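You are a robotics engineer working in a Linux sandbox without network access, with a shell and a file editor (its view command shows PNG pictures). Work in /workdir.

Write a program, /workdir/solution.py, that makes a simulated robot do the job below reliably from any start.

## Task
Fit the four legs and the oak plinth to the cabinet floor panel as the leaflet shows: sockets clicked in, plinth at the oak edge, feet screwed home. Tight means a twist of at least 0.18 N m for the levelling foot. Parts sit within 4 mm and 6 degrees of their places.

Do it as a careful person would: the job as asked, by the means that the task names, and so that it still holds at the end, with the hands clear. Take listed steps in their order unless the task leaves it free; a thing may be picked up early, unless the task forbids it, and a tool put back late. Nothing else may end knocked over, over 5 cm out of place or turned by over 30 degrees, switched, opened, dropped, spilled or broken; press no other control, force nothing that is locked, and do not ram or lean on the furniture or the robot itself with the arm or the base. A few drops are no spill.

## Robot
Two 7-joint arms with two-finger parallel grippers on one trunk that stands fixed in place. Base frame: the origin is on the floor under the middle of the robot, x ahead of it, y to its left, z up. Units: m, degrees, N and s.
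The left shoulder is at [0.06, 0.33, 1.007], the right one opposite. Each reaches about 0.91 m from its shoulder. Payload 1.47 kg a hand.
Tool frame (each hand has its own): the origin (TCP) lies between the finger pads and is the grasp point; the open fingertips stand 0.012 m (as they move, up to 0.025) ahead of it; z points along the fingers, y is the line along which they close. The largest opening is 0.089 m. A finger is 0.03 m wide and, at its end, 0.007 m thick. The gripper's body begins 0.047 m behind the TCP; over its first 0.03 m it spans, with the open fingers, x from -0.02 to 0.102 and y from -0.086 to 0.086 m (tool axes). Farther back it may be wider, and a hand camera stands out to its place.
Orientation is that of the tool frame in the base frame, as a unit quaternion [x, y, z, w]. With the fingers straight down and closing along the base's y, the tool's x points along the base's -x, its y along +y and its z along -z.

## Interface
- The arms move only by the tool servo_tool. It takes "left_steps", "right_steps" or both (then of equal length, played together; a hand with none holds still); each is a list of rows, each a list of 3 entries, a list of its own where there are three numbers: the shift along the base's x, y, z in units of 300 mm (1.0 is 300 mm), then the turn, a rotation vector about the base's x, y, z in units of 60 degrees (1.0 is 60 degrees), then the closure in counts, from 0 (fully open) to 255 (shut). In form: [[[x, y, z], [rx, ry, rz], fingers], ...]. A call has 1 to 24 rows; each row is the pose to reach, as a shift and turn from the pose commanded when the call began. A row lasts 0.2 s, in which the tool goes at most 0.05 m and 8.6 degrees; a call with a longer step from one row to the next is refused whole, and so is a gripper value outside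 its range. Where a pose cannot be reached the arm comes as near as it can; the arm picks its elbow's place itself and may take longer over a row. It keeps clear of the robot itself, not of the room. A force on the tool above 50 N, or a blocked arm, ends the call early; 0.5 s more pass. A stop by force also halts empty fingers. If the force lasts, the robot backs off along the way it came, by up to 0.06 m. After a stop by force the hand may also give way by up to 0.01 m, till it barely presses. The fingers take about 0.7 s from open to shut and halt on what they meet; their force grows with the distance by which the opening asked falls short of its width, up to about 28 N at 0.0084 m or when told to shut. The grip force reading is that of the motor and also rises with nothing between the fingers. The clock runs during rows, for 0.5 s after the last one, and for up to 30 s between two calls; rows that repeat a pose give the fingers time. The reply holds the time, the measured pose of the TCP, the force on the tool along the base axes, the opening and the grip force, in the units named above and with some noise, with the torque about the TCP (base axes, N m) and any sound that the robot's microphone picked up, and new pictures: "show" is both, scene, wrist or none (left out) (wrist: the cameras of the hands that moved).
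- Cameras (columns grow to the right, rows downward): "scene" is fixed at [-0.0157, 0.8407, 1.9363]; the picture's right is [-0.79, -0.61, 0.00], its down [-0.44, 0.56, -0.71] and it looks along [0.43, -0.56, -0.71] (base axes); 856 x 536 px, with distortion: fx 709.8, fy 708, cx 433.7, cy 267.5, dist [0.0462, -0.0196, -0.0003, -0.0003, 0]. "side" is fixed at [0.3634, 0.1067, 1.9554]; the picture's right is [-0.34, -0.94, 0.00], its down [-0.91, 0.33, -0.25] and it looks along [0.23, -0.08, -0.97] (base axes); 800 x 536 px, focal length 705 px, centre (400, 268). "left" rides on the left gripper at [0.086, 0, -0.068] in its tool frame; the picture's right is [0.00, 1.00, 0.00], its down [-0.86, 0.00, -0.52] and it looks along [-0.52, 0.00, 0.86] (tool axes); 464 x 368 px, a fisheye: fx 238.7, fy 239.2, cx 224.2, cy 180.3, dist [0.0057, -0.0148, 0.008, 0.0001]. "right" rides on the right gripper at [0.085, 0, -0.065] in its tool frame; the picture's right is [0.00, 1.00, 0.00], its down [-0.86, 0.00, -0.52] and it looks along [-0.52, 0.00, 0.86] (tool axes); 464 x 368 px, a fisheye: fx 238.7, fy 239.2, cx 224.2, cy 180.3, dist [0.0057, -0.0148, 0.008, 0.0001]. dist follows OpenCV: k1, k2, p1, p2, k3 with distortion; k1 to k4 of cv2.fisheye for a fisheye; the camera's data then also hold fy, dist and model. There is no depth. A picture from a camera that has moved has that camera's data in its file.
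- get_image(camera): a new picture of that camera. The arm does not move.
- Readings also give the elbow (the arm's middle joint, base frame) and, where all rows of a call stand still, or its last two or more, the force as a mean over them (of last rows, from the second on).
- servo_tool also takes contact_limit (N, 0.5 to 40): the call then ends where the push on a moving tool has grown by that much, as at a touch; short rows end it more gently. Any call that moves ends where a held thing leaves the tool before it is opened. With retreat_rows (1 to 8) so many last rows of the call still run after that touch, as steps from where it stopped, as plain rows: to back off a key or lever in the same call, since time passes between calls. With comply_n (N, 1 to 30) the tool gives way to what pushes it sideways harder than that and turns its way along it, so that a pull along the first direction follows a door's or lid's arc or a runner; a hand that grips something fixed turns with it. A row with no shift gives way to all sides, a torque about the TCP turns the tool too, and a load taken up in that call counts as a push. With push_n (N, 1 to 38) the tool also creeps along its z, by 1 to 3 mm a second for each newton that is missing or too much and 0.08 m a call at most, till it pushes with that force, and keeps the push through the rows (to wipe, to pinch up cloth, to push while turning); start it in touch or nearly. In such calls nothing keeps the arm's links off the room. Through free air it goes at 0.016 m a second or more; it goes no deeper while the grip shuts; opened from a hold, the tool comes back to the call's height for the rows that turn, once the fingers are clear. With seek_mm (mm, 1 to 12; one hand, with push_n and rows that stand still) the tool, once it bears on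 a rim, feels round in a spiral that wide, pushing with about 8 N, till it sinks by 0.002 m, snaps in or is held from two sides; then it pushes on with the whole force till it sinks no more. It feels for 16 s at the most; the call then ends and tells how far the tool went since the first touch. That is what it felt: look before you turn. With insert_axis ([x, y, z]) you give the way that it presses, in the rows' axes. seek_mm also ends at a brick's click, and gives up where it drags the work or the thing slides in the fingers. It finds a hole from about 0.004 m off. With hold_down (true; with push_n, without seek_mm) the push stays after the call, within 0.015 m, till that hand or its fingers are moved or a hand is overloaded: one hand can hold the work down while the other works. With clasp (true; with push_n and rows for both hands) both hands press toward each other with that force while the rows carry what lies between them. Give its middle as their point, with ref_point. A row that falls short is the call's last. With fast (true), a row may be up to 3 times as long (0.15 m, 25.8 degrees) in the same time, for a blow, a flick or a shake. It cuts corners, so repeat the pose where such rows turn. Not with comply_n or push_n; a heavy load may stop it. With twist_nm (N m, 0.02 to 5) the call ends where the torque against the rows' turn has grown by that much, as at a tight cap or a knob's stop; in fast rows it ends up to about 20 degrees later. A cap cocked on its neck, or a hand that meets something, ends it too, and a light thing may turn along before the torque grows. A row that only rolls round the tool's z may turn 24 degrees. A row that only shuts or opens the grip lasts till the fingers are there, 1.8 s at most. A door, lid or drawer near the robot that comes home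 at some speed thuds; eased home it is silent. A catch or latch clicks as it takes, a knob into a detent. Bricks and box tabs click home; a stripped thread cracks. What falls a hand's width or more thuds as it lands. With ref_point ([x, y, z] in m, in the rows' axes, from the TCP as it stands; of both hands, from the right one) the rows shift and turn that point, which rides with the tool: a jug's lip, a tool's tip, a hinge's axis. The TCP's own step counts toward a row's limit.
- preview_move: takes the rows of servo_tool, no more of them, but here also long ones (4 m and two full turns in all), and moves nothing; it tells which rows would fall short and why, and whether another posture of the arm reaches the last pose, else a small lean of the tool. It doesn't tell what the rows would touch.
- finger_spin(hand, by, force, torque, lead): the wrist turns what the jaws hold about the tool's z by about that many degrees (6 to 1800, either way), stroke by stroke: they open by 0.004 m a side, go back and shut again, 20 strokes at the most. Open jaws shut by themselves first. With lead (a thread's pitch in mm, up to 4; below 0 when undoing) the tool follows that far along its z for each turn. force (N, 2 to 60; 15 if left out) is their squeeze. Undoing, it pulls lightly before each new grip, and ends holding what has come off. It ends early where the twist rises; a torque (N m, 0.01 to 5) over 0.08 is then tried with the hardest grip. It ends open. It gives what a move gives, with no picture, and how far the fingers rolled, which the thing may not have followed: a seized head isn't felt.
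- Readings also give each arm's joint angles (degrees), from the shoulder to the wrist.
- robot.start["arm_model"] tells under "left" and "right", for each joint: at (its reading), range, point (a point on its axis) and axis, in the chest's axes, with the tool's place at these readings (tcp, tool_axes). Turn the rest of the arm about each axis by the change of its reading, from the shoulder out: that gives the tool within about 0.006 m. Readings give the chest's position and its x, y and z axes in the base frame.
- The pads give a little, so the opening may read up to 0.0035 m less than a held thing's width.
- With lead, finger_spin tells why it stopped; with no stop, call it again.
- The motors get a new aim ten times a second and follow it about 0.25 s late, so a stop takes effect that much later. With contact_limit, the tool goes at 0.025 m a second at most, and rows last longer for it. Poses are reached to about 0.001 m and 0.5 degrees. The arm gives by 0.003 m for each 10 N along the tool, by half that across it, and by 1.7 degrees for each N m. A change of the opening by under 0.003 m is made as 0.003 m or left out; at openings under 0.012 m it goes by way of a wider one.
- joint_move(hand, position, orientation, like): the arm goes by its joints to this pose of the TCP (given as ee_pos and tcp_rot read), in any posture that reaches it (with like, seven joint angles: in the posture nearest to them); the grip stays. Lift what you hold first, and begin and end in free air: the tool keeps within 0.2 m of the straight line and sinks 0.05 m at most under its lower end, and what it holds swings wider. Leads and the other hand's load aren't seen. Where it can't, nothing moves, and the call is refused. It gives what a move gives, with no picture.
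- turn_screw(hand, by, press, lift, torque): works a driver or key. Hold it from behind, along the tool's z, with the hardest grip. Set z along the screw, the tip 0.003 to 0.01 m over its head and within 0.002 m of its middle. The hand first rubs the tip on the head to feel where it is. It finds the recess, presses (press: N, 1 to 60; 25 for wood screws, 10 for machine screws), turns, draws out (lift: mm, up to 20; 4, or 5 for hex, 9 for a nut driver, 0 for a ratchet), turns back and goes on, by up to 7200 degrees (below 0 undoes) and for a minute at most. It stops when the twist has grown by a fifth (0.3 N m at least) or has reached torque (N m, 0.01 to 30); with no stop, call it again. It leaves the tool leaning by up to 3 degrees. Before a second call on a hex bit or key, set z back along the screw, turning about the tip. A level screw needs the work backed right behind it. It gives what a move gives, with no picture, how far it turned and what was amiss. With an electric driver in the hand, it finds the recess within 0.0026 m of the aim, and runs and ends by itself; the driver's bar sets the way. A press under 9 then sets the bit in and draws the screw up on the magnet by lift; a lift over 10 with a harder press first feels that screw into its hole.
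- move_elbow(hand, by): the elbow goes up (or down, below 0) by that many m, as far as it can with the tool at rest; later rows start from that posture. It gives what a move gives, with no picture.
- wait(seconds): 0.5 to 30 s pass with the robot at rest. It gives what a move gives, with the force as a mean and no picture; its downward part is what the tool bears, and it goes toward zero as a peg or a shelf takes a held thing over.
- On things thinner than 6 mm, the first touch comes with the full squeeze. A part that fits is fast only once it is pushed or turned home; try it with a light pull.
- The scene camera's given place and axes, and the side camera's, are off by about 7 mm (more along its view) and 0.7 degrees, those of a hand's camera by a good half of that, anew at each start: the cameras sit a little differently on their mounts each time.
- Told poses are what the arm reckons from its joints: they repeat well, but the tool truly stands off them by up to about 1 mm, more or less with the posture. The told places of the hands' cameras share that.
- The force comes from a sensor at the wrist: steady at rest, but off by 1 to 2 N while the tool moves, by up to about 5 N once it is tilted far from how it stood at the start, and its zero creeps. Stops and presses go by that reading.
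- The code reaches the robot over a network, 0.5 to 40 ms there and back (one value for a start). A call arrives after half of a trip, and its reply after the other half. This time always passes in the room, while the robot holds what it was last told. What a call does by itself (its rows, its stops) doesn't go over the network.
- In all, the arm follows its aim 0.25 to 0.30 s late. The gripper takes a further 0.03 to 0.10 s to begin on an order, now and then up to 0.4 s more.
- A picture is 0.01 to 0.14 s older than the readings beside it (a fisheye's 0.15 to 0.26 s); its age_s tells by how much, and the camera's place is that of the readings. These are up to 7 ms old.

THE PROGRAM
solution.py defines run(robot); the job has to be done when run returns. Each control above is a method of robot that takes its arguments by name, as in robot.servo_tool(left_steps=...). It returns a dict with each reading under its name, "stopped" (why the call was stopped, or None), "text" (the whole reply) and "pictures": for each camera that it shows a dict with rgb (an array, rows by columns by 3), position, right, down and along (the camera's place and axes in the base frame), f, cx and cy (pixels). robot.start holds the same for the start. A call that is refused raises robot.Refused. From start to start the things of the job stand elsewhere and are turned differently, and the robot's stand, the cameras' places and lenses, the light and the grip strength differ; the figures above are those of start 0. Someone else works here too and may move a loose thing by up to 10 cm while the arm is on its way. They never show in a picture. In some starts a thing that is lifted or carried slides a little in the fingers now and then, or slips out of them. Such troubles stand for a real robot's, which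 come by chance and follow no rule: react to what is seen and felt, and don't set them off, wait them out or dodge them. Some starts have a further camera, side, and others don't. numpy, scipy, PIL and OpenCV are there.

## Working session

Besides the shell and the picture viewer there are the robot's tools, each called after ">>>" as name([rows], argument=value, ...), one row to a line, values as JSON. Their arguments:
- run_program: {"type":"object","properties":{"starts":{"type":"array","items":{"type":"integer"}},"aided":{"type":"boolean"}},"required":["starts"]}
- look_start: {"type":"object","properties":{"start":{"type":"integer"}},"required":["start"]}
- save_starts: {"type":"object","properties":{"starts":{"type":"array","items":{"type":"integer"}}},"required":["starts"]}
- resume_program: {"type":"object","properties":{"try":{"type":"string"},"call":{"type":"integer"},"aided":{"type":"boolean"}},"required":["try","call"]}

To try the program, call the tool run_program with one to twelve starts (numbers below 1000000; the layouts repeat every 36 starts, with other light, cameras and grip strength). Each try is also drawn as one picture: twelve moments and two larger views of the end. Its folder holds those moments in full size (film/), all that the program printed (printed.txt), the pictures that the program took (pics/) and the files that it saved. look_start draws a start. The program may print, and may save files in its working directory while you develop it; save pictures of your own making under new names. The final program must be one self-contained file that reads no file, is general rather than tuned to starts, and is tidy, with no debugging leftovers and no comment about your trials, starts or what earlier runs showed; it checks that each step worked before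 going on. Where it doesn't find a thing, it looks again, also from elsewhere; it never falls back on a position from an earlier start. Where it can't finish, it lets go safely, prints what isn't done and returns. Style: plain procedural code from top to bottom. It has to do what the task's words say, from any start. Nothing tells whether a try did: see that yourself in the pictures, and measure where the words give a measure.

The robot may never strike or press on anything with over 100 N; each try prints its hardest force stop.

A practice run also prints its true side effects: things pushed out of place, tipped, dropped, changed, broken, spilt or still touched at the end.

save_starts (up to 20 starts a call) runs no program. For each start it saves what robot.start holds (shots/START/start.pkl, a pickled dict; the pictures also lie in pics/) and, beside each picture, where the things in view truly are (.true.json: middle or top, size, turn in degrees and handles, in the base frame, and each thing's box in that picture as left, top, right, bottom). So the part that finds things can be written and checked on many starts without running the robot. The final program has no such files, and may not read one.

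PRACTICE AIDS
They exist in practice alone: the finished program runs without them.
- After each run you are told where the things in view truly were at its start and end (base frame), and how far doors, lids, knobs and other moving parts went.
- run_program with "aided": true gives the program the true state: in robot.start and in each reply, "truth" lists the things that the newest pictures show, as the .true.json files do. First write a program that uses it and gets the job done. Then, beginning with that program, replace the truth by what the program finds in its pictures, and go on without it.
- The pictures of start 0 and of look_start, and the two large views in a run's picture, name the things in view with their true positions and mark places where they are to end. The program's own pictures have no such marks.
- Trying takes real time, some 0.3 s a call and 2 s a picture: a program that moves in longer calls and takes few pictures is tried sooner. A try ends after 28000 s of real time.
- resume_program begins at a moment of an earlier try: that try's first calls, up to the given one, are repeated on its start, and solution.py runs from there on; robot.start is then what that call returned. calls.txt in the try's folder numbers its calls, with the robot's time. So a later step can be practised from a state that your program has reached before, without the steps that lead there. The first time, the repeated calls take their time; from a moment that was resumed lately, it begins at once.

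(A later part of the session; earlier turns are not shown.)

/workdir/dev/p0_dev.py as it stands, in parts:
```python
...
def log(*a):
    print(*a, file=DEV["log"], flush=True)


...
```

>>> run_program(starts=[121,122,123,124,125,126,127,128], aided=true)

```text
start 121: the program ran to its end; ended at 401 s after 251 calls; force stops 0; side effects: pl foot0 on the floor; picture: runs/024_start121/film.png
truly, at the start (base frame, m): cabinet floor panel middle [0.708, -0.09, 0.749], turned -81.0 degrees; leg tube middle [0.589, 0.136, 0.787], turned -79.0 degrees; leg tube middle [0.588, 0.2, 0.787], turned -105.0 degrees; leg tube middle [0.562, 0.287, 0.787], turned -88.0 degrees; leg tube middle [0.591, 0.375, 0.787], turned -70.0 degrees; oak plinth middle [0.715, -0.419, 0.788], turned 0.0 degrees; leg socket middle [0.682, 0.283, 0.766], turned -90.0 degrees; levelling foot middle [0.579, -0.322, 0.757], turned -93.0 degrees; leg socket middle [0.682, 0.197, 0.766], turned -90.0 degrees; levelling foot middle [0.677, -0.303, 0.757], turned -93.0 degrees; leg socket middle [0.768, 0.283, 0.766], turned -90.0 degrees; levelling foot middle [0.751, -0.315, 0.757], turned -89.0 degrees; leg socket middle [0.768, 0.197, 0.766], turned -90.0 degrees; levelling foot middle [0.828, -0.314, 0.757], turned -93.0 degrees
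truly, at the end (base frame, m): cabinet floor panel middle [0.631, -0.017, 0.749], turned -90.0 degrees; leg tube middle [0.696, -0.112, 0.811], turned -116.0 degrees; leg tube middle [0.571, -0.111, 0.811], turned -166.0 degrees; leg tube middle [0.696, 0.077, 0.811], turned -123.0 degrees; leg tube middle [0.571, 0.078, 0.811], turned -115.0 degrees; oak plinth middle [0.61, -0.331, 0.778], turned -33.0 degrees; leg socket middle [0.572, 0.078, 0.766], turned -128.0 degrees; levelling foot middle [0.44, -0.299, 0.023], turned 51.0 degrees; leg socket middle [0.695, -0.113, 0.766], turned -118.0 degrees; levelling foot middle [0.698, -0.291, 0.763], turned -128.0 degrees; leg socket middle [0.696, 0.077, 0.766], turned -120.0 degrees; levelling foot middle [0.751, -0.315, 0.757], turned -89.0 degrees; leg socket middle [0.571, -0.112, 0.766], turned -133.0 degrees; levelling foot middle [0.828, -0.314, 0.757], turned -93.0 degrees
the plinth slipped out of the right hand; looking again
ERROR RuntimeError('on the floor')

start 122: the program ran to its end; ended at 1333 s after 741 calls; force stops 0; side effects: none; picture: runs/024_start122/film.png
truly, at the start (base frame, m): cabinet floor panel middle [0.67, -0.068, 0.749], turned -93.0 degrees; leg tube middle [0.564, 0.123, 0.787], turned -110.0 degrees; leg tube middle [0.588, 0.214, 0.787], turned -81.0 degrees; leg tube middle [0.597, 0.274, 0.787], turned -68.0 degrees; leg tube middle [0.59, 0.345, 0.787], turned -80.0 degrees; oak plinth middle [0.715, -0.419, 0.788], turned 0.0 degrees; leg socket middle [0.682, 0.283, 0.766], turned -90.0 degrees; levelling foot middle [0.583, -0.314, 0.757], turned -87.0 degrees; leg socket middle [0.682, 0.197, 0.766], turned -90.0 degrees; levelling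 foot middle [0.664, -0.295, 0.757], turned -75.0 degrees; leg socket middle [0.768, 0.283, 0.766], turned -90.0 degrees; levelling foot middle [0.75, -0.303, 0.757], turned -112.0 degrees; leg socket middle [0.768, 0.197, 0.766], turned -90.0 degrees; levelling foot middle [0.853, -0.316, 0.757], turned -122.0 degrees
truly, at the end (base frame, m): cabinet floor panel middle [0.631, -0.016, 0.749], turned -90.0 degrees; leg tube middle [0.695, -0.112, 0.811], turned -69.0 degrees; leg tube middle [0.696, 0.079, 0.811], turned -89.0 degrees; leg tube middle [0.572, 0.079, 0.811], turned -138.0 degrees; leg tube middle [0.571, -0.111, 0.811], turned -120.0 degrees; oak plinth middle [0.557, -0.016, 0.798], turned -90.0 degrees; leg socket middle [0.571, 0.079, 0.766], turned -114.0 degrees; levelling foot middle [0.695, -0.112, 0.869], turned 106.0 degrees; leg socket middle [0.571, -0.111, 0.766], turned -116.0 degrees; levelling foot middle [0.572, 0.079, 0.869], turned -39.0 degrees; leg socket middle [0.695, 0.079, 0.766], turned -109.0 degrees; levelling foot middle [0.573, -0.11, 0.874], turned -5.0 degrees; leg socket middle [0.695, -0.111, 0.766], turned -71.0 degrees; levelling foot middle [0.696, 0.079, 0.869], turned -90.0 degrees; leaflet middle [1.018, 0.055, 0.873], turned -108.0 degrees
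the tube slipped out of the right hand; looking again
the plinth slipped out of the right hand; looking again
the foot slipped out of the right hand; looking again
the foot slipped out of the right hand; looking again
the foot is not seen where it was; looking again
the foot is not seen where it was; looking again
the foot is not seen where it was; looking again

start 123: the program ran to its end; ended at 570 s after 319 calls; force stops 0; side effects: none; picture: runs/024_start123/film.png
truly, at the start (base frame, m): cabinet floor panel middle [0.716, -0.091, 0.749], turned -90.0 degrees; leg tube middle [0.703, 0.117, 0.787], turned -123.0 degrees; leg tube middle [0.601, 0.233, 0.787], turned -93.0 degrees; leg tube middle [0.586, 0.164, 0.787], turned -100.0 degrees; leg tube middle [0.633, 0.4, 0.787], turned -113.0 degrees; oak plinth middle [0.715, -0.419, 0.788], turned 0.0 degrees; leg socket middle [0.682, 0.283, 0.766], turned -90.0 degrees; levelling foot middle [0.572, -0.305, 0.757], turned -82.0 degrees; leg socket middle [0.682, 0.197, 0.766], turned -90.0 degrees; levelling foot middle [0.646, -0.287, 0.757], turned -92.0 degrees; leg socket middle [0.768, 0.283, 0.766], turned -90.0 degrees; levelling foot middle [0.749, -0.323, 0.757], turned -122.0 degrees; leg socket middle [0.768, 0.197, 0.766], turned -90.0 degrees; levelling foot middle [0.874, -0.317, 0.757], turned -65.0 degrees
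truly, at the end (base frame, m): cabinet floor panel middle [0.632, -0.015, 0.749], turned -90.0 degrees; leg tube middle [0.696, -0.111, 0.811], turned -145.0 degrees; leg tube middle [0.696, 0.079, 0.811], turned -114.0 degrees; leg tube middle [0.571, -0.11, 0.811], turned -130.0 degrees; leg tube middle [0.572, 0.08, 0.811], turned -148.0 degrees; oak plinth middle [0.722, -0.35, 0.776], turned -5.0 degrees; leg socket middle [0.572, 0.08, 0.766], turned -118.0 degrees; levelling foot middle [0.572, -0.305, 0.757], turned -82.0 degrees; leg socket middle [0.695, -0.111, 0.766], turned -169.0 degrees; levelling foot middle [0.646, -0.287, 0.757], turned -92.0 degrees; leg socket middle [0.571, -0.11, 0.766], turned -127.0 degrees; levelling foot middle [0.75, -0.322, 0.757], turned -121.0 degrees; leg socket middle [0.696, 0.079, 0.766], turned -114.0 degrees; levelling foot middle [0.874, -0.316, 0.757], turned -65.0 degrees
the plinth slipped out of the right hand; looking again
the right hand did not get through: out of reach; looking again
the right hand did not get through: out of reach; looking again
the right hand did not get through: out of reach; looking again
the right hand did not get through: out of reach; looking again
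the right hand did not get through: out of reach; looking again
the right hand did not get through: out of reach
Not done: 1 x plinth, 4 x foot, 4 x tight

start 124: the program ran to its end; ended at 1174 s after 639 calls; force stops 0; side effects: none; picture: runs/024_start124/film.png
truly, at the start (base frame, m): cabinet floor panel middle [0.7, -0.092, 0.749], turned -84.0 degrees; leg tube middle [0.586, 0.118, 0.787], turned -121.0 degrees; leg tube middle [0.593, 0.19, 0.787], turned -119.0 degrees; leg tube middle [0.561, 0.254, 0.787], turned -117.0 degrees; leg tube middle [0.587, 0.351, 0.787], turned -105.0 degrees; oak plinth middle [0.715, -0.419, 0.788], turned 0.0 degrees; leg socket middle [0.682, 0.283, 0.766], turned -90.0 degrees; levelling foot middle [0.589, -0.317, 0.757], turned -87.0 degrees; leg socket middle [0.682, 0.197, 0.766], turned -90.0 degrees; levelling foot middle [0.666, -0.308, 0.757], turned -86.0 degrees; leg socket middle [0.768, 0.283, 0.766], turned -90.0 degrees; levelling foot middle [0.761, -0.325, 0.757], turned -97.0 degrees; leg socket middle [0.768, 0.197, 0.766], turned -90.0 degrees; levelling foot middle [0.841, -0.307, 0.757], turned -96.0 degrees
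truly, at the end (base frame, m): cabinet floor panel middle [0.631, -0.017, 0.749], turned -90.0 degrees; leg tube middle [0.572, -0.112, 0.811], turned 74.0 degrees; leg tube middle [0.696, -0.111, 0.811], turned 178.0 degrees; leg tube middle [0.695, 0.078, 0.811], turned -148.0 degrees; leg tube middle [0.571, 0.078, 0.811], turned -139.0 degrees; oak plinth middle [0.556, -0.017, 0.798], turned -90.0 degrees; leg socket middle [0.571, 0.077, 0.766], turned -124.0 degrees; levelling foot middle [0.696, -0.111, 0.869], turned -88.0 degrees; leg socket middle [0.696, -0.112, 0.766], turned -124.0 degrees; levelling foot middle [0.572, -0.112, 0.869], turned -65.0 degrees; leg socket middle [0.572, -0.113, 0.766], turned -135.0 degrees; levelling foot middle [0.614, -0.101, 0.781], turned -158.0 degrees; leg socket middle [0.695, 0.078, 0.766], turned -110.0 degrees; levelling foot middle [0.571, 0.078, 0.869], turned -66.0 degrees
the tube slipped out of the right hand; looking again
the plinth slipped out of the right hand; looking again
the foot slipped out of the right hand; looking again
the foot slipped out of the right hand; looking again
no foot can be brought to its place; looking again
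no foot can be brought to its place; looking again
no foot can be brought to its place; looking again
no foot can be brought to its place; looking again
no foot can be brought to its place; looking again
no foot can be brought to its place; looking again
Not done: 1 x foot, 4 x tight

start 125: the program ran to its end; ended at 1275 s after 631 calls; force stops 0; side effects: none; picture: runs/024_start125/film.png
truly, at the start (base frame, m): cabinet floor panel middle [0.693, -0.048, 0.749], turned -88.0 degrees; leg tube middle [0.545, 0.178, 0.787], turned -91.0 degrees; leg tube middle [0.578, 0.236, 0.787], turned -86.0 degrees; leg tube middle [0.575, 0.292, 0.787], turned -73.0 degrees; leg tube middle [0.574, 0.36, 0.787], turned -103.0 degrees; oak plinth middle [0.715, -0.419, 0.788], turned 0.0 degrees; leg socket middle [0.682, 0.283, 0.766], turned -90.0 degrees; levelling foot middle [0.582, -0.288, 0.757], turned -89.0 degrees; leg socket middle [0.682, 0.197, 0.766], turned -90.0 degrees; levelling foot middle [0.661, -0.332, 0.757], turned -87.0 degrees; leg socket middle [0.768, 0.283, 0.766], turned -90.0 degrees; levelling foot middle [0.735, -0.29, 0.757], turned -95.0 degrees; leg socket middle [0.768, 0.197, 0.766], turned -90.0 degrees; levelling foot middle [0.894, -0.201, 0.757], turned -73.0 degrees
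truly, at the end (base frame, m): 
the plinth slipped out of the right hand; looking again
the foot slipped out of the right hand; looking again
the foot is not seen where it was; looking again
the foot slipped out of the right hand; looking again
the foot is not seen where it was; looking again
the foot is not seen where it was; looking again
Not done: 4 x foot, 4 x tight

start 126: the program ran to its end; ended at 644 s after 391 calls; force stops 0; side effects: none; picture: runs/024_start126/film.png
truly, at the start (base frame, m): cabinet floor panel middle [0.745, -0.09, 0.749], turned -93.0 degrees; leg tube middle [0.564, 0.139, 0.787], turned -98.0 degrees; leg tube middle [0.613, 0.173, 0.787], turned -96.0 degrees; leg tube middle [0.604, 0.241, 0.787], turned -74.0 degrees; leg tube middle [0.642, 0.386, 0.787], turned -103.0 degrees; oak plinth middle [0.715, -0.419, 0.788], turned 0.0 degrees; leg socket middle [0.682, 0.283, 0.766], turned -90.0 degrees; levelling foot middle [0.587, -0.326, 0.757], turned -81.0 degrees; leg socket middle [0.682, 0.197, 0.766], turned -90.0 degrees; levelling foot middle [0.668, -0.305, 0.757], turned -94.0 degrees; leg socket middle [0.768, 0.283, 0.766], turned -90.0 degrees; levelling foot middle [0.754, -0.328, 0.757], turned -109.0 degrees; leg socket middle [0.768, 0.197, 0.766], turned -90.0 degrees; levelling foot middle [0.899, -0.318, 0.757], turned -106.0 degrees
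truly, at the end (base frame, m): cabinet floor panel middle [0.631, -0.017, 0.749], turned -90.0 degrees; leg tube middle [0.57, -0.111, 0.811], turned -125.0 degrees; leg tube middle [0.695, -0.113, 0.811], turned -134.0 degrees; leg tube middle [0.696, 0.077, 0.811], turned -96.0 degrees; leg tube middle [0.571, 0.078, 0.811], turned -134.0 degrees; oak plinth middle [0.714, -0.405, 0.767], turned 0.0 degrees; leg socket middle [0.571, 0.078, 0.766], turned -114.0 degrees; levelling foot middle [0.587, -0.326, 0.757], turned -81.0 degrees; leg socket middle [0.694, -0.113, 0.766], turned -127.0 degrees; levelling foot middle [0.668, -0.305, 0.757], turned -94.0 degrees; leg socket middle [0.57, -0.112, 0.766], turned -94.0 degrees; levelling foot middle [0.754, -0.328, 0.757], turned -109.0 degrees; leg socket middle [0.695, 0.077, 0.766], turned -70.0 degrees; levelling foot middle [0.899, -0.318, 0.757], turned -106.0 degrees
the plinth slipped out of the right hand; looking again
row 8 steps farther than a row can; nothing moved; looking again
row 8 steps farther than a row can; nothing moved; looking again
row 8 steps farther than a row can; nothing moved; looking again
row 8 steps farther than a row can; nothing moved; looking again
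row 8 steps farther than a row can; nothing moved; looking again
Not done: 1 x plinth, 4 x foot, 4 x tight

start 127: the program ran to its end; ended at 1961 s after 945 calls; force stops 0; side effects: none; picture: runs/024_start127/film.png
truly, at the start (base frame, m): cabinet floor panel middle [0.682, -0.091, 0.749], turned -82.0 degrees; leg tube middle [0.624, 0.127, 0.787], turned -68.0 degrees; leg tube middle [0.593, 0.186, 0.787], turned -102.0 degrees; leg tube middle [0.581, 0.256, 0.787], turned -95.0 degrees; leg tube middle [0.604, 0.39, 0.787], turned -86.0 degrees; oak plinth middle [0.715, -0.419, 0.788], turned 0.0 degrees; leg socket middle [0.682, 0.283, 0.766], turned -90.0 degrees; levelling foot middle [0.577, -0.313, 0.757], turned -97.0 degrees; leg socket middle [0.682, 0.197, 0.766], turned -90.0 degrees; levelling foot middle [0.669, -0.311, 0.757], turned -104.0 degrees; leg socket middle [0.768, 0.283, 0.766], turned -90.0 degrees; levelling foot middle [0.752, -0.3, 0.757], turned -89.0 degrees; leg socket middle [0.768, 0.197, 0.766], turned -90.0 degrees; levelling foot middle [0.914, -0.291, 0.757], turned -86.0 degrees
truly, at the end (base frame, m): cabinet floor panel middle [0.634, -0.016, 0.749], turned -89.0 degrees; leg tube middle [0.699, -0.11, 0.811], turned -105.0 degrees; leg tube middle [0.651, -0.256, 0.76], turned 71.0 degrees; leg tube middle [0.697, 0.079, 0.811], turned -98.0 degrees; leg tube middle [0.572, 0.079, 0.811], turned -130.0 degrees; oak plinth middle [0.559, -0.015, 0.798], turned -89.0 degrees; leg socket middle [0.697, 0.08, 0.766], turned -119.0 degrees; levelling foot middle [0.596, -0.242, 0.766], turned 80.0 degrees; leg socket middle [0.573, 0.078, 0.766], turned -116.0 degrees; levelling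 foot middle [0.549, -0.434, 0.763], turned -41.0 degrees; leg socket middle [0.699, -0.11, 0.766], turned -79.0 degrees; levelling foot middle [0.645, -0.045, 0.781], turned -68.0 degrees; leg socket middle [0.575, -0.112, 0.766], turned -129.0 degrees; levelling foot middle [0.572, 0.079, 0.869], turned -100.0 degrees
the plinth slipped out of the right hand; looking again
the foot slipped out of the right hand; looking again
the foot is not seen where it was; looking again
the foot slipped out of the right hand; looking again
the hand met something on its way down to the foot; looking again
the hand met something on its way down to the foot; looking again
the hand met something on its way down to the foot; looking again
the hand met something on its way down to the foot; looking again
the hand met something on its way down to the foot; looking again
the hand met something on its way down to the foot; looking again
Not done: 2 x foot, 4 x tight

start 128: the program ran to its end; ended at 359 s after 228 calls; force stops 0; side effects: pl foot0 on the floor; picture: runs/024_start128/film.png
truly, at the start (base frame, m): cabinet floor panel middle [0.672, -0.046, 0.749], turned -94.0 degrees; leg tube middle [0.56, 0.168, 0.787], turned -81.0 degrees; leg tube middle [0.544, 0.233, 0.787], turned -96.0 degrees; leg tube middle [0.555, 0.293, 0.787], turned -77.0 degrees; leg tube middle [0.599, 0.355, 0.787], turned -106.0 degrees; oak plinth middle [0.715, -0.419, 0.788], turned 0.0 degrees; leg socket middle [0.682, 0.283, 0.766], turned -90.0 degrees; levelling foot middle [0.566, -0.34, 0.757], turned -86.0 degrees; leg socket middle [0.682, 0.197, 0.766], turned -90.0 degrees; levelling foot middle [0.674, -0.334, 0.757], turned -107.0 degrees; leg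 socket middle [0.768, 0.283, 0.766], turned -90.0 degrees; levelling foot middle [0.757, -0.283, 0.757], turned -105.0 degrees; leg socket middle [0.768, 0.197, 0.766], turned -90.0 degrees; levelling foot middle [0.886, -0.307, 0.757], turned -103.0 degrees
truly, at the end (base frame, m): cabinet floor panel middle [0.633, -0.016, 0.749], turned -90.0 degrees; leg tube middle [0.697, -0.112, 0.811], turned -106.0 degrees; leg tube middle [0.572, -0.11, 0.811], turned -141.0 degrees; leg tube middle [0.698, 0.078, 0.811], turned -93.0 degrees; leg tube middle [0.573, 0.079, 0.811], turned -131.0 degrees; oak plinth middle [0.674, -0.341, 0.761], turned 12.0 degrees; leg socket middle [0.573, -0.11, 0.766], turned -123.0 degrees; levelling foot middle [0.735, 0.177, 0.017], turned -18.0 degrees; leg socket middle [0.574, 0.08, 0.766], turned -100.0 degrees; levelling foot middle [0.672, -0.325, 0.757], turned -107.0 degrees; leg socket middle [0.698, 0.079, 0.766], turned -105.0 degrees; levelling foot middle [0.762, -0.193, 0.757], turned 104.0 degrees; leg socket middle [0.697, -0.111, 0.766], turned -81.0 degrees; levelling foot middle [0.886, -0.307, 0.757], turned -103.0 degrees
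the plinth slipped out of the right hand; looking again
ERROR RuntimeError('on the floor')
```

```bash
cd /workdir && cat > tmp/ev.sh <<'EOF'
#!/bin/bash
# events of a run, from the first trouble on
grep -E "^(TROUBLE|TRUTH|PLAN|PREVIEW|LET FALL|inserted|  STRAYERR|JOINT|SEEN (part|stray|guess))" runs/$1/log.txt | awk '/LET FALL|TROUBLE/{p=1} p' | sed 's/  */ /g; s/\([0-9]\.[0-9][0-9][0-9]\)[0-9]/\1/g; s/\([0-9][0-9]\)\.[0-9][0-9]* /\1 /g' | cut -c1-${2:-170}
EOF
chmod +x tmp/ev.sh; tmp/ev.sh 024_start123 | head -30; grep -B6 -m1 "out of reach" runs/024_start123/log.txt | cut -c1-420; echo; tmp/ev.sh 024_start126 | head -22
```

```text
LET FALL plinth [ 0.698 -0.410 0.961 -7.223 0.450 0.143]
TROUBLE the plinth slipped out of the right hand
TRUTH [('plinth', [0.722, -0.35, 0.776], 116)]
SEEN guess plinth [ 0.725 -0.303 0.778] -93 0 0.82
 STRAYERR guess [-0.4 -1.7 -3.2] lean 61/116
PREVIEW right [ 0.622 -0.148 0.940 -62 46. 0. ] every row is in reach
PREVIEW right [ 0.742 -0.338 0.940 -0.708 10. 0. ] every row is in reach
PREVIEW right [ 0.622 -0.528 0.940 62 46. 0. ] every row is in reach
SEEN stray plinth [ 0.725 -0.303 0.780] -95 0 0.86
 STRAYERR stray [-0.7 -1.1 -2.9] lean 63/116
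SEEN guess foot [ 0.640 -0.267 0.767] -78 0 0.85
 STRAYERR guess [-2.1 3.4 9.6] lean 92/0
PREVIEW right [ 0.543 -0.093 0.940 -62 46. 0. ] every row is in reach
PREVIEW right [ 0.663 -0.283 0.940 4.380 10. 0. ] every row is in reach
PREVIEW right [ 0.543 -0.473 0.940 62 46. 0. ] every row is in reach
SEEN stray foot [ 0.645 -0.286 0.740] 0.0 0 0.88
 STRAYERR stray [-0.9 0.6 0.5] lean 0/0
SEEN guess foot [ 0.570 -0.305 0.741] 0.0 0 0.75
 STRAYERR guess [-1.9 -0.4 1.3] lean 0/0
PREVIEW right [ 0.48 -0.115 0.940 -64 46. 0. ] right hand would fall short: row 6, 7, 8, 9 (row 6: the arm would meet the robot's body; short by 0.112 m and 39 degrees; a
PREVIEW right [ 0.590 -0.305 0.940 2.648 10. 0. ] every row is in reach
PREVIEW right [ 0.48 -0.495 0.940 64 46. 0. ] every row is in reach
SEEN stray foot [ 0.573 -0.305 0.740] 0.0 0 0.84
 STRAYERR stray [ 1.2 -0.1 0.8] lean 0/0
SEEN guess foot [ 0.881 -0.299 0.765] -117 0 0.72
 STRAYERR guess [-0.4 1.1 8.4] lean 91/0
PREVIEW right [ 0.744 -0.133 0.940 -62 46. 0. ] every row is in reach
PREVIEW right [ 0.793 -0.316 0.940 1.029 10. 0. ] every row is in reach
PREVIEW right [ 0.763 -0.502 0.940 62 46. 0. ] right hand would fall short: row 6, 7, 8, 9 (row 6: joint 1 at its end (1 is at the shoulder); short by 0.017 m and 6.0 deg
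SEEN stray foot [ 0.874 -0.314 0.742 ] 0.0 0 0.87
SEEN stray plinth [ 0.7257 -0.303   0.7803] -95.2 0 0.86
  STRAYERR stray [-0.7 -1.1 -2.9] lean 63/116
SEEN guess foot [ 0.6406 -0.267   0.7672] -78.5 0 0.85
  STRAYERR guess [-2.1  3.4  9.6] lean 92/0
PREVIEW right [  0.5439  -0.0936   0.9403 -62.2415  46.       0.    ] every row is in reach
  #255 t=428.5 R n=20 [0.5431 -0.0933 0.9398 -62.4 45.9 -0.1] F [1.2, 1.6, 0.0] Tz -0.24 w 0.088 g 0.0    q -78 -75 89 100 32 71 72
  #256 t=430.3 R n=0 [0.5436 -0.0929 0.9403 -62.2 45.9 0.0] F [1.0, 1.8, 0.0] Tz -0.23 w 0.088 g 0.1 elbow -0.21  ['right hand out of reach, approached as far as the arm can: row 1'] q -105 -27 142 101 -31 70 115

LET FALL plinth [ 0.699 -0.412 0.961 -7.681 0.342 0.023 ]
TROUBLE the plinth slipped out of the right hand
TRUTH [('plinth', [0.714, -0.405, 0.767], 53)]
SEEN guess plinth [ 0.713 -0.452 0.762] 89 0 0.77
 STRAYERR guess [-0.4 1.8 -2.1] lean 52/53
PREVIEW right [ 0.613 -0.230 0.940 -62 46. 0. ] every row is in reach
PREVIEW right [ 0.733 -0.420 0.940 -7.634 10. 0. ] every row is in reach
PREVIEW right [ 0.613 -0.610 0.940 62 46. 0. ] every row is in reach
SEEN stray plinth [ 0.713 -0.452 0.762] 89 0 0.81
 STRAYERR stray [-0.7 1.4 -2.2] lean 52/53
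PREVIEW right [ 0.713 -0.413 0.793 -0.427 15 -51.994] [ 0.530 -0.016 0.808 -90 15. -0. ] every row is in reach
PREVIEW right [ 0.713 -0.394 0.807 -0.427 0.338 -51.994] [ 0.530 -0.016 0.832 -90 0. -0. ] every row is in reach
PLAN plinth 0 right [ 0.713 -0.394 0.807 -0.427 0.338 -51.994] [ 0.530 -0.016 0.832 -90 0. -0. ]
TROUBLE row 8 steps farther than a row can; nothing moved
TRUTH [('plinth', [0.714, -0.405, 0.767], 53)]
SEEN guess plinth [ 0.713 -0.452 0.761 ] 89 0 0.77
 STRAYERR guess [-0.6 1.6 -3.3] lean 52/53
PREVIEW right [ 0.613 -0.230 0.940 -62 46. 0. ] every row is in reach
PREVIEW right [ 0.733 -0.420 0.940 -7.669 10. 0. ] every row is in reach
PREVIEW right [ 0.613 -0.610 0.940 62 46. 0. ] every row is in reach
SEEN stray plinth [ 0.713 -0.452 0.761] 89 0 0.81
 STRAYERR stray [-0.6 1.4 -2.9] lean 52/53
```

```bash
cd /workdir && awk '/LET FALL/{p=1} p' runs/024_start123/log.txt | grep -E "^  #.* t=|TROUBLE|SEEN loose" | head -48 | sed 's/F \[.*g [0-9.]*//' | cut -c1-260
```

```text
  #223 t=352.3 R n=1 [0.6979 -0.4105 0.9610 -7.2 0.5 0.1]     q 16 41 -38 67 24 79 -12
TROUBLE the plinth slipped out of the right hand
  #224 t=353.2 R n=1 [0.6979 -0.4105 0.9609 -7.2 0.5 0.1]     q 16 41 -38 67 24 79 -12
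  #225 t=354.0 L n=1 [0.5796 0.4298 1.0071 10.9 0.1 0.1]     q -3 10 -8 98 1 72 -1
  #226 t=354.8 R n=1 [0.6979 -0.4105 0.9609 -7.2 0.5 0.1]     q 16 41 -38 67 24 79 -12
  #227 t=356.3 R n=5 [0.5803 -0.4299 1.0075 -10.8 -0.1 -0.1]     q 32 15 -48 97 11 73 -8
  #229 t=358.3 L n=7 [0.5903 0.3897 1.0070 3.1 32.7 0.0]     q -0 -8 -6 133 2 23 -6
  #232 t=361.5 L n=8 [0.5902 0.1297 1.0067 -10.1 22.4 -0.1]     q 11 2 11 115 -8 41 17
  #235 t=365.0 L n=9 [0.5803 0.4307 1.0071 10.7 -0.2 0.2]     q -6 10 -5 97 1 72 -1
  #236 t=366.9 R n=7 [0.5902 -0.3901 1.0066 -3.2 33.0 0.0]     q 37 -11 -43 133 -13 23 6
  #239 t=370.2 R n=8 [0.5894 -0.1292 1.0068 10.0 21.9 -0.1]     q 47 3 -25 115 -5 41 15
SEEN loose foot [ 0.6456 -0.2864  0.7403] 0.0 122 0.72 err [-0.4  0.6  0.3] 0.0
SEEN loose foot [ 0.5699 -0.2978  0.7403] 0.0 61 0.45 err [-2.1  7.2  0.3] 0.0
SEEN loose foot [0.4449 0.3173 0.7403] 0.0 21 0.30 err [-127.1  622.3    0.3] 0.0
  #243 t=383.2 R n=12 [0.6224 -0.1494 0.9404 -61.8 46.0 -0.3]     q 61 32 -35 95 -32 64 107
  #247 t=387.6 R n=13 [0.7429 -0.3374 0.9407 -0.7 10.2 -0.1]     q 8 37 -12 73 8 60 -4
  #251 t=392.3 R n=14 [0.6228 -0.5289 0.9401 62.0 46.0 -0.0]     q -38 30 3 90 46 74 -116
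  #255 t=428.5 R n=20 [0.5431 -0.0933 0.9398 -62.4 45.9 -0.1]     q -78 -75 89 100 32 71 72
  #256 t=430.3 R n=0 [0.5436 -0.0929 0.9403 -62.2 45.9 0.0]  elbow -0.21  ['right hand out of reach, approached as far as the arm can: row 1'] q -105 -27 142 101 -31 70 115
  #260 t=434.9 R n=14 [0.6640 -0.2842 0.9399 4.4 10.1 0.2]     q -145 -24 143 98 18 54 -12
  #264 t=439.2 R n=13 [0.5440 -0.4735 0.9402 62.0 46.1 -0.3]     q -160 -23 117 113 65 84 -130
  #269 t=469.0 R n=13 [0.5894 -0.3060 0.9400 2.6 9.8 -0.1]     q -132 -9 132 117 9 48 -7
  #273 t=473.3 R n=13 [0.4798 -0.4942 0.9406 64.9 46.1 0.3]     q -117 44 87 124 2 58 -95
  #274 t=474.6 R n=0 [0.4806 -0.4948 0.9402 64.8 45.8 0.2]  elbow 0.18  ['right hand out of reach, approached as far as the arm can: row 1'] q -104 16 67 122 33 67 -119
  #278 t=505.0 R n=20 [0.7444 -0.1341 0.9407 -62.2 46.0 0.1]     q -124 -83 86 48 44 81 71
  #282 t=509.7 R n=14 [0.7937 -0.3164 0.9399 1.0 10.0 0.0]     q -158 -66 114 41 60 84 -16
  #287 t=538.4 R n=14 [0.6495 -0.1306 0.9408 -62.4 46.3 -0.2]     q -98 -85 84 83 44 74 64
  #288 t=540.5 R n=0 [0.6500 -0.1304 0.9414 -62.3 46.2 0.0]  elbow -0.18  ['right hand out of reach, approached as far as the arm can: row 1'] q -128 -36 155 84 -34 69 107
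  #292 t=545.1 R n=14 [0.7691 -0.3204 0.9400 0.7 9.8 0.1]     q -162 -48 147 60 26 69 -11
  #296 t=549.6 R n=13 [0.6491 -0.5104 0.9399 62.1 46.0 -0.1]     q -173 -47 120 84 80 98 -123
  #297 t=550.5 R n=0 [0.6491 -0.5105 0.9400 62.1 46.0 -0.1]  elbow -0.11  ['right hand out of reach, approached as far as the arm can: row 1'] q -175 -46 123 84 79 96 -123
  #303 t=557.9 R n=19 [0.6738 -0.4642 0.9596 20.6 17.6 38.8]    ['right hand out of reach, approached as far as the arm can: row 11 (row 11: joint 1 at its '] q -175 -72 90 58 109 128 -55
  #304 t=558.6 R n=1 [0.6738 -0.4642 0.9601 20.9 17.8 38.9]     q -175 -72 90 58 109 128 -55
TROUBLE the right hand did not get through: out of reach
  #305 t=559.4 L n=1 [0.5797 0.4307 1.0072 10.7 -0.2 0.2]     q -6 10 -5 98 1 72 -1
  #306 t=560.1 R n=3 [0.6729 -0.4645 0.9622 20.8 17.8 38.8]    ['right hand out of reach, approached as far as the arm can: row 1 (row 1: joint 1 at its en'] q -175 -72 90 58 109 128 -55
  #307 t=560.9 R n=1 [0.6729 -0.4643 0.9617 20.8 17.8 38.8]     q -175 -72 90 58 109 128 -55
TROUBLE the right hand did not get through: out of reach
  #308 t=561.6 L n=1 [0.5797 0.4307 1.0072 10.7 -0.2 0.2]     q -6 10 -5 98 1 72 -1
  #309 t=562.4 R n=3 [0.6730 -0.4642 0.9627 20.8 17.8 38.8]    ['right hand out of reach, approached as far as the arm can: row 1 (row 1: joint 1 at its en'] q -175 -72 90 58 109 128 -55
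  #310 t=563.1 R n=1 [0.6730 -0.4642 0.9626 20.8 17.8 38.8]     q -175 -72 90 58 109 128 -55
TROUBLE the right hand did not get through: out of reach
  #311 t=563.9 L n=1 [0.5797 0.4307 1.0072 10.7 -0.2 0.2]     q -6 10 -5 98 1 72 -1
  #312 t=564.6 R n=3 [0.6718 -0.4653 0.9650 20.8 17.8 38.8]    ['right hand out of reach, approached as far as the arm can: row 1 (row 1: joint 1 at its en'] q -176 -72 90 58 109 128 -55
  #313 t=565.4 R n=1 [0.6719 -0.4652 0.9649 20.8 17.8 38.8]     q -176 -72 90 58 109 128 -55
TROUBLE the right hand did not get through: out of reach
  #314 t=566.1 L n=1 [0.5797 0.4307 1.0072 10.7 -0.2 0.2]     q -6 10 -5 98 1 72 -1
  #315 t=566.9 R n=3 [0.6720 -0.4653 0.9659 20.8 17.8 38.8]    ['right hand out of reach, approached as far as the arm can: row 1 (row 1: joint 1 at its en'] q -176 -72 90 58 109 128 -54
```

```bash
cd /workdir && tmp/ev.sh 024_start122 | grep -v PREVIEW | cut -c1-150 | head -80
```

```text
TROUBLE the tube slipped out of the right hand
TRUTH [('tube', [0.632, -0.102, 0.773], 90), ('plinth', [0.715, -0.419, 0.788], 0)]
SEEN guess tube [ 0.676 -0.084 0.772] -159 0 0.68
 STRAYERR guess [ 1. 0.8 -1.4] lean 91/90
SEEN stray tube [ 0.677 -0.086 0.771] -160 0 0.67
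 STRAYERR stray [ 1.2 -0.3 -1.8] lean 90/90
PLAN tube 0 left [ 0.597 0.273 0.802 43 0. 0. ] [ 0.621 0.024 0.826 -28 0. 0. ]
SEEN part tube [0.598 0.273 0.74 ] 0.0 90 0.99 err [ 1.4 -0.8 -0.5] 0.0
SEEN part tube [0.597 0.272 0.74 ] 0.0 45 0.73 err [ 0.4 -1.4 -0.5] 0.0
inserted tube off [ 0.000 0.000 0.000 -0.005 0.444 0.112] False
PLAN tube 1 left [ 0.590 0.344 0.802 1.601 15. 0. ] [ 0.606 -0.164 0.826 -42 15. 0. ]
SEEN part tube [0.590 0.344 0.74 ] 0.0 108 1.00 err [ 0.2 -0.4 -0.5] 0.0
SEEN part tube [0.590 0.344 0.74 ] 0.0 76 0.95 err [ 0.6 -0.5 -0.5] 0.0
inserted tube off [-0.000 0.000 -0.000 0.073 0.069 -0.111 ] False
PLAN tube 2 left [ 0.588 0.214 0.802 -12 15. 0. ] [ 0.744 0.015 0.826 -24 15. 0. ]
SEEN part tube [0.588 0.214 0.74 ] 0.0 106 0.99 err [ 0.2 0.1 -0.5] 0.0
SEEN part tube [0.588 0.213 0.74 ] 0.0 74 0.94 err [ 0.1 -0.3 -0.5] 0.0
inserted tube off [-0. 0.000 -0.000 0.048 0.017 -0.386 ] False
PLAN righting tube right [ 0.652 -0.095 0.783 19 5. 0. ] [ 0.569 0.16 0.767 43 5. 0. ] 0.03
TRUTH [('tube', [0.554, 0.145, 0.755], 90), ('plinth', [0.715, -0.419, 0.788], 0)]
SEEN guess tube [0.588 0.176 0.756] 42 0 0.82
 STRAYERR guess [ 0.6 -0.4 0.2] lean 92/90
SEEN stray tube [0.588 0.176 0.756] -137 0 0.86
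 STRAYERR stray [ 0.3 -0.5 0.1] lean 92/90
PLAN righting tube left [ 0.550 0.140 0.769 -137 -25. 0. ] [ 0.569 0.28 0.791 -71 66 0. ] 0.03
TRUTH [('plinth', [0.715, -0.419, 0.788], 0)]
PLAN tube 3 right [ 0.574 0.263 0.802 49 25. 0. ] [ 0.730 -0.173 0.826 13 25. 0. ]
SEEN part tube [0.575 0.263 0.74 ] 0.0 94 1.00 err [ 0.1 -0.6 -0.5] 0.0
SEEN part tube [0.575 0.263 0.74 ] 0.0 77 0.90 err [ 0.4 -0.4 -0.5] 0.0
inserted tube off [-0.000 -0.000 0.000 0.042 0.368 0.089] False
PLAN plinth 0 right [ 0.715 -0.446 0.798 -0.023 0. -0. ] [ 0.530 -0.016 0.808 -90 0. -0. ]
SEEN part plinth [ 0.714 -0.446 0.748 ] 89 165 0.96 err [-0.5 0.9 -0. ] -0.1
SEEN part plinth [ 0.714 -0.446 0.748 ] 90 61 0.94 err [-0.5 0.8 -0. ] 0.1
LET FALL plinth [ 0.714 -0.445 0.959 -0.228 -0.343 -0.229]
TROUBLE the plinth slipped out of the right hand
TRUTH [('plinth', [0.717, -0.419, 0.788], 0)]
SEEN guess plinth [ 0.718 -0.457 0.746] 90 0 0.77
 STRAYERR guess [ 1.9 -4.5 -6.6] lean 9/0
SEEN stray plinth [ 0.719 -0.445 0.746] 90 0 0.79
 STRAYERR stray [ 1.9 2. -1.5] lean 0/0
PLAN plinth 0 right [ 0.719 -0.444 0.796 0.358 0.125 -0.457] [ 0.530 -0.016 0.808 -90 0. -0. ]
inserted plinth off [-0.000 -0.000 -0.001 -0.464 0.323 0.163] False
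PLAN foot 0 right [ 0.583 -0.313 0.771 1.780 0. 0. ] [ 0.570 0.079 0.882 38 0. 0. ]
SEEN part foot [ 0.583 -0.314 0.74 ] 0.0 49 0.98 err [ 0.5 -0.4 -0. ] 0.0
SEEN part foot [ 0.583 -0.314 0.74 ] 0.0 36 0.97 err [ 0.8 -0.3 -0. ] 0.0
LET FALL foot [ 0.583 -0.314 0.960 1.833 0.227 -0.118]
TROUBLE the foot slipped out of the right hand
TRUTH [('tube', [0.569, -0.109, 0.811], 5), ('plinth', [0.556, -0.014, 0.798], 0), ('foot', [0.711, -0.491, 0.762], 170)]
PLAN foot 0 right [ 0.664 -0.295 0.771 3.308 0. 0. ] [ 0.571 0.078 0.882 38 0. 0. ]
SEEN part foot [ 0.665 -0.295 0.74 ] 0.0 50 1.00 err [ 1.1 -0.5 -0. ] 0.0
SEEN part foot [ 0.665 -0.295 0.74 ] 0.0 37 1.00 err [ 1.1 -0.4 -0. ] 0.0
inserted foot off [0.000 0.000 0.000 0.225 0.146 0.069] False
PLAN foot 1 right [ 0.749 -0.302 0.771 2.262 0. 0. ] [ 0.571 -0.111 0.882 23 0. 0. ]
SEEN part foot [ 0.750 -0.303 0.74 ] 0.0 50 1.00 err [ 0.2 -0.5 -0. ] 0.0
SEEN part foot [ 0.750 -0.303 0.74 ] 0.0 37 1.00 err [ 0.1 -0.4 -0. ] 0.0
LET FALL foot [ 0.740 -0.304 0.959 2.406 0.007 0.343]
TROUBLE the foot slipped out of the right hand
TRUTH [('plinth', [0.556, -0.015, 0.798], 0), ('foot', [0.711, -0.491, 0.762], 170), ('foot', [0.716, -0.185, 0.768], 153)]
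PLAN foot 1 right [ 0.707 -0.485 0.771 -13 0. 0. ] [ 0.571 -0.111 0.882 23 0. 0. ]
SEEN part foot [ 0.711 -0.485 0.74 ] 0.0 14 0.27 err [-0. 5.2 -5. ] 0.0
TROUBLE the foot is not seen where it was
TRUTH [('plinth', [0.556, -0.015, 0.798], 0), ('foot', [0.711, -0.491, 0.762], 170), ('foot', [0.716, -0.185, 0.768], 153)]
SEEN guess foot [ 0.709 -0.488 0.781] -142 0 0.81
 STRAYERR guess [-0.6 2.9 2.5] lean 178/170
SEEN stray foot [ 0.710 -0.489 0.779] 36 0 0.87
 STRAYERR stray [-0.1 1.5 0.7] lean 179/170
PLAN foot 2 right [ 0.852 -0.316 0.771 0.980 25. 0. ] [ 0.695 0.078 0.882 32 25. 0. ]
SEEN part foot [ 0.853 -0.316 0.74 ] 0.0 54 0.96 err [ 0.1 -0.8 -0. ] 0.0
SEEN part foot [ 0.853 -0.317 0.74 ] 0.0 45 0.94 err [ 0.1 -1. -0. ] 0.0
inserted foot off [-0.000 0.000 0.000 0.118 0.154 -0.067] False
PLAN foot 1 right [ 0.715 -0.181 0.771 92 46. 0. ] [ 0.571 -0.111 0.882 -36 46. 0. ]
SEEN part foot [ 0.716 -0.180 0.74 ] 0.0 32 0.76 err [ 0.6 4.5 -11. ] 0.0
SEEN part foot [ 0.718 -0.181 0.74 ] 0.0 18 0.62 err [ 2.4 3.8 -11. ] 0.0
TROUBLE the foot is not seen where it was
TRUTH [('plinth', [0.556, -0.015, 0.798], 0), ('foot', [0.711, -0.491, 0.762], 170), ('foot', [0.716, -0.185, 0.768], 153)]
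SEEN guess foot [ 0.714 -0.181 0.789] -95 0 0.82
 STRAYERR guess [-1.5 3.6 4.5] lean 179/153
SEEN stray foot [ 0.715 -0.183 0.789] -139 0 0.85
 STRAYERR stray [-0.6 1.7 4.8] lean 178/153
SEEN guess foot [ 0.710 -0.488 0.781] -144 0 0.82
```

```bash
cd /workdir && tmp/ev.sh 024_start122 | grep -v PREVIEW | cut -c1-150 | tail -n +81 | grep -v "guess" | head -50; grep -h "SEEN loose foot" runs/024_*/log.txt | awk '{gsub(/[\[\]]/," "); print}' | awk '{e=sqrt($11*$11+$12*$12+$13*$13); if ($9>0.6) printf "%s:%.0f ", $9, e}' | tr ' ' '\n' | sort | uniq -c | awk '{printf "%s(x%s) ",$2,$1}'
```

```text
SEEN stray foot [ 0.711 -0.490 0.779 ] 63 0 0.87
 STRAYERR stray [0.3 1.5 0. ] lean 178/170
PLAN righting foot right [ 0.712 -0.482 0.788 80. -30. 0. ] [ 0.569 -0.32 0.770 67 65. 0. ] 0.035
TRUTH [('plinth', [0.556, -0.015, 0.798], 0), ('foot', [0.579, -0.295, 0.763], 67), ('foot', [0.716, -0.185, 0.768], 153)]
SEEN stray foot [ 0.715 -0.183 0.789] -138 0 0.84
 STRAYERR stray [0.1 2.3 4.2] lean 178/153
PLAN foot 1 right [ 0.581 -0.291 0.771 4.273 0. 0. ] [ 0.571 -0.111 0.882 23 0. 0. ]
SEEN part foot [ 0.581 -0.292 0.74 ] 0.0 28 0.56 err [ 2.6 2.9 -6. ] 0.0
TROUBLE the foot is not seen where it was
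TRUTH [('plinth', [0.556, -0.015, 0.798], 0), ('foot', [0.579, -0.295, 0.763], 67), ('foot', [0.716, -0.185, 0.768], 153)]
SEEN stray foot [ 0.716 -0.183 0.740] 0.0 0 0.85
 STRAYERR stray [ 0.3 1.6 -10.6] lean 0/153
SEEN stray foot [ 0.572 -0.308 0.754] -116 0 0.85
 STRAYERR stray [ 0.3 0.5 -1.8] lean 67/67
PLAN foot 1 right [ 0.716 -0.183 0.771 92 46. 0. ] [ 0.571 -0.111 0.882 -36 46. 0. ]
inserted foot off [-0.000 0.000 0.002 0.438 -0.169 0.036] False
PLAN righting foot right [ 0.583 -0.285 0.765 64 -15. 0. ] [ 0.569 -0.32 0.768 67 52 0. ] 0.053
TRUTH [('plinth', [0.557, -0.016, 0.798], 0), ('foot', [0.573, -0.11, 0.874], 180)]
PLAN foot 3 right [ 0.569 -0.322 0.771 0.838 0. 0. ] [ 0.695 -0.111 0.882 18 0. 0. ]
SEEN part foot [ 0.569 -0.323 0.74 ] 0.0 50 1.00 err [ 0.6 -1. -0. ] 0.0
SEEN part foot [ 0.569 -0.323 0.74 ] 0.0 36 1.00 err [ 0.7 -1. -0. ] 0.0
inserted foot off [0. 0. 0.000 0.030 0.150 0.207] False
0.61:12(x1) 0.61:122(x1) 0.62:102(x1) 0.62:559(x1) 0.63:17(x1) 0.63:8(x2) 0.65:7(x1) 0.65:927(x1) 0.65:942(x1) 0.66:3(x1) 0.67:554(x1) 0.67:926(x1) 0.68:10(x1) 0.68:13(x1) 0.69:112(x1) 0.69:116(x1) 0.70:934(x1) 0.71:7(x1) 0.71:8(x1) 0.72:1(x2) 0.72:13(x1) 0.72:6(x1) 0.72:8(x1) 0.73:8(x1) 0.75:7(x1) 0.75:8(x2) 0.76:6(x1) 0.76:8(x3) 0.77:6(x1) 0.78:6(x1) 0.78:7(x1) 0.79:15(x1) 0.80:12(x1) 0.80:8(x1) 0.81:12(x1) 0.81:6(x1) 0.82:12(x2) 0.82:21(x1) 0.82:9(x1) 0.83:20(x1) 0.83:7(x1) 0.84:12(x1) 0.85:8(x1) 0.86:9(x1) 0.87:1(x1) 0.87:2(x2) 0.87:8(x1) 0.89:8(x1) 0.90:1(x1) 0.90:2(x3) 0.91:2(x1) 0.92:1(x1) 0.93:0(x1) 0.93:1(x3) 0.93:2(x1) 0.94:1(x1) 0.95:1(x6) 0.96:1(x5) 0.96:2(x2) 0.97:0(x1) 0.97:1(x6) 0.98:0(x1) 0.98:1(x6) 0.98:2(x2) 0.99:0(x1) 0.99:1(x15) 0.99:2(x3) 1.00:0(x4) 1.00:1(x41) 1.00:2(x7) 1.00:3(x1) 
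```

```bash
cd /workdir && tmp/ev.sh 024_start127 | grep -v -E "PREVIEW|guess|SEEN part" | cut -c1-190 | head -60
```

```text
LET FALL plinth [ 0.639 -0.269 0.959 -37 0.071 0.145]
TROUBLE the plinth slipped out of the right hand
TRUTH [('plinth', [0.712, -0.267, 0.78], 0), ('foot', [0.549, -0.434, 0.763], 69)]
SEEN stray plinth [ 0.517 -0.441 0.741] -179 0 0.62
 STRAYERR stray [-208 -174 8.3] lean 18/0
SEEN stray foot [ 0.560 -0.424 0.755] -137 0 0.83
 STRAYERR stray [-0.2 -1.1 -1.8] lean 70/69
SEEN stray foot [ 0.776 -0.277 0.776] -133 0 0.71
 STRAYERR stray [ 4.1 1.8 12.2] lean 116/0
SEEN stray plinth [ 0.695 -0.285 0.739] 46 0 0.76
 STRAYERR stray [ 1.9 2.2 -0.3] lean 0/0
SEEN stray foot [ 0.762 -0.291 0.741] 0.0 0 0.82
 STRAYERR stray [ 0.1 -1.2 1.7] lean 0/0
SEEN stray foot [ 0.560 -0.424 0.755] 45 0 0.82
 STRAYERR stray [ 0. -1.9 -1.6] lean 68/69
PLAN plinth 0 right [ 0.694 -0.285 0.789 -43 0.319 0.372] [ 0.530 -0.016 0.808 -90 0. -0. ]
inserted plinth off [ 0.000 0. -0.000 0.210 -0.242 -0.081] False
PLAN foot 1 right [ 0.527 -0.281 0.771 5.908 0. 0. ] [ 0.571 -0.108 0.882 23 0. 0. ]
LET FALL foot [ 0.571 -0.108 0.96 23 0.112 -0.023]
TROUBLE the foot slipped out of the right hand
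TRUTH [('plinth', [0.557, -0.015, 0.798], 0), ('foot', [0.549, -0.434, 0.763], 69)]
SEEN stray foot [ 0.560 -0.424 0.757 ] -137 0 0.84
 STRAYERR stray [ 0.2 -1.4 -0.1] lean 70/69
PLAN foot 3 right [ 0.571 -0.111 0.882 23 0. 0. ] [ 0.695 -0.112 0.882 18 0. 0. ]
TROUBLE the foot is not seen where it was
TRUTH [('plinth', [0.557, -0.015, 0.798], 0), ('foot', [0.549, -0.434, 0.763], 69)]
SEEN stray foot [ 0.560 -0.424 0.755] 44 0 0.83
 STRAYERR stray [ 0.5 -2. -1.7] lean 69/69
SEEN stray foot [0.522 0.267 0.875] 0.0 0 0.38
 STRAYERR stray [-48 378. 23.2] lean 0/0
SEEN stray foot [0.532 0.263 0.896] -179 0 0.41
 STRAYERR stray [-55 374 27.2] lean 92/0
SEEN stray foot [ 0.560 -0.425 0.756] -135 0 0.83
 STRAYERR stray [ 0.4 -2.3 -0.6] lean 69/69
SEEN stray foot [ 0.566 -0.102 0.792] -22 0 0.58
 STRAYERR stray [ -3.8 8.3 -93.5] lean 178/0
SEEN stray foot [ 0.573 -0.098 0.799] 57 0 0.59
 STRAYERR stray [ 0.2 8.7 -86.1] lean 163/0
SEEN stray foot [ 0.560 -0.423 0.756] -135 0 0.83
 STRAYERR stray [ 0.7 -0.8 -0.7] lean 69/69
SEEN stray foot [ 0.572 -0.110 0.851] 0.0 0 0.70
 STRAYERR stray [ 1.3 0.7 -0.7] lean 0/0
PLAN foot 3 right [ 0.572 -0.110 0.882 23 0. 0. ] [ 0.695 -0.112 0.882 18 0. 0. ]
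inserted foot off [-0.004 -0.003 -0.001 -0.016 1.375 -0.109] False
PLAN foot 0 right [ 0.763 -0.290 0.771 3.232 0. 0. ] [ 0.572 0.077 0.882 38 0. 0. ]
LET FALL foot [ 0.606 0.002 0.960 30 -0.061 -0.220]
TROUBLE the foot slipped out of the right hand
TRUTH [('tube', [0.651, -0.256, 0.76], 83), ('plinth', [0.559, -0.015, 0.798], 0), ('foot', [0.596, -0.242, 0.766], 83), ('foot', [0.549, -0.434, 0.763], 69), ('foot', [0
SEEN stray foot [ 0.636 -0.034 0.774] -51 0 0.86
 STRAYERR stray [ 0.6 -1.4 0.1] lean 66/67
SEEN stray foot [ 0.561 -0.424 0.756] -138 0 0.83
 STRAYERR stray [ 0.3 -1.5 -0.8] lean 71/69
PLAN foot 0 right [ 0.914 -0.290 0.771 2.649 46. 0. ] [ 0.573 0.077 0.882 -11 46. 0. ]
inserted foot off [ 0.000 -0.000 -0.002 0.285 0.255 0.213] False
PLAN righting foot right [ 0.541 -0.442 0.765 -138 -20. 0. ] [ 0.570 -0.32 0.768 67 50 0. ] 0.053
TROUBLE the hand met something on its way down to the foot
TRUTH [('tube', [0.651, -0.256, 0.76], 83), ('plinth', [0.559, -0.015, 0.798], 0), ('foot', [0.596, -0.242, 0.766], 83), ('foot', [0.549, -0.434, 0.763], 69), ('foot', [0
SEEN stray foot [ 0.636 -0.033 0.774 ] 129 0 0.85
 STRAYERR stray [ 0.8 -0.9 -0.2] lean 66/67
SEEN stray foot [ 0.560 -0.424 0.755] 44 0 0.83
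```

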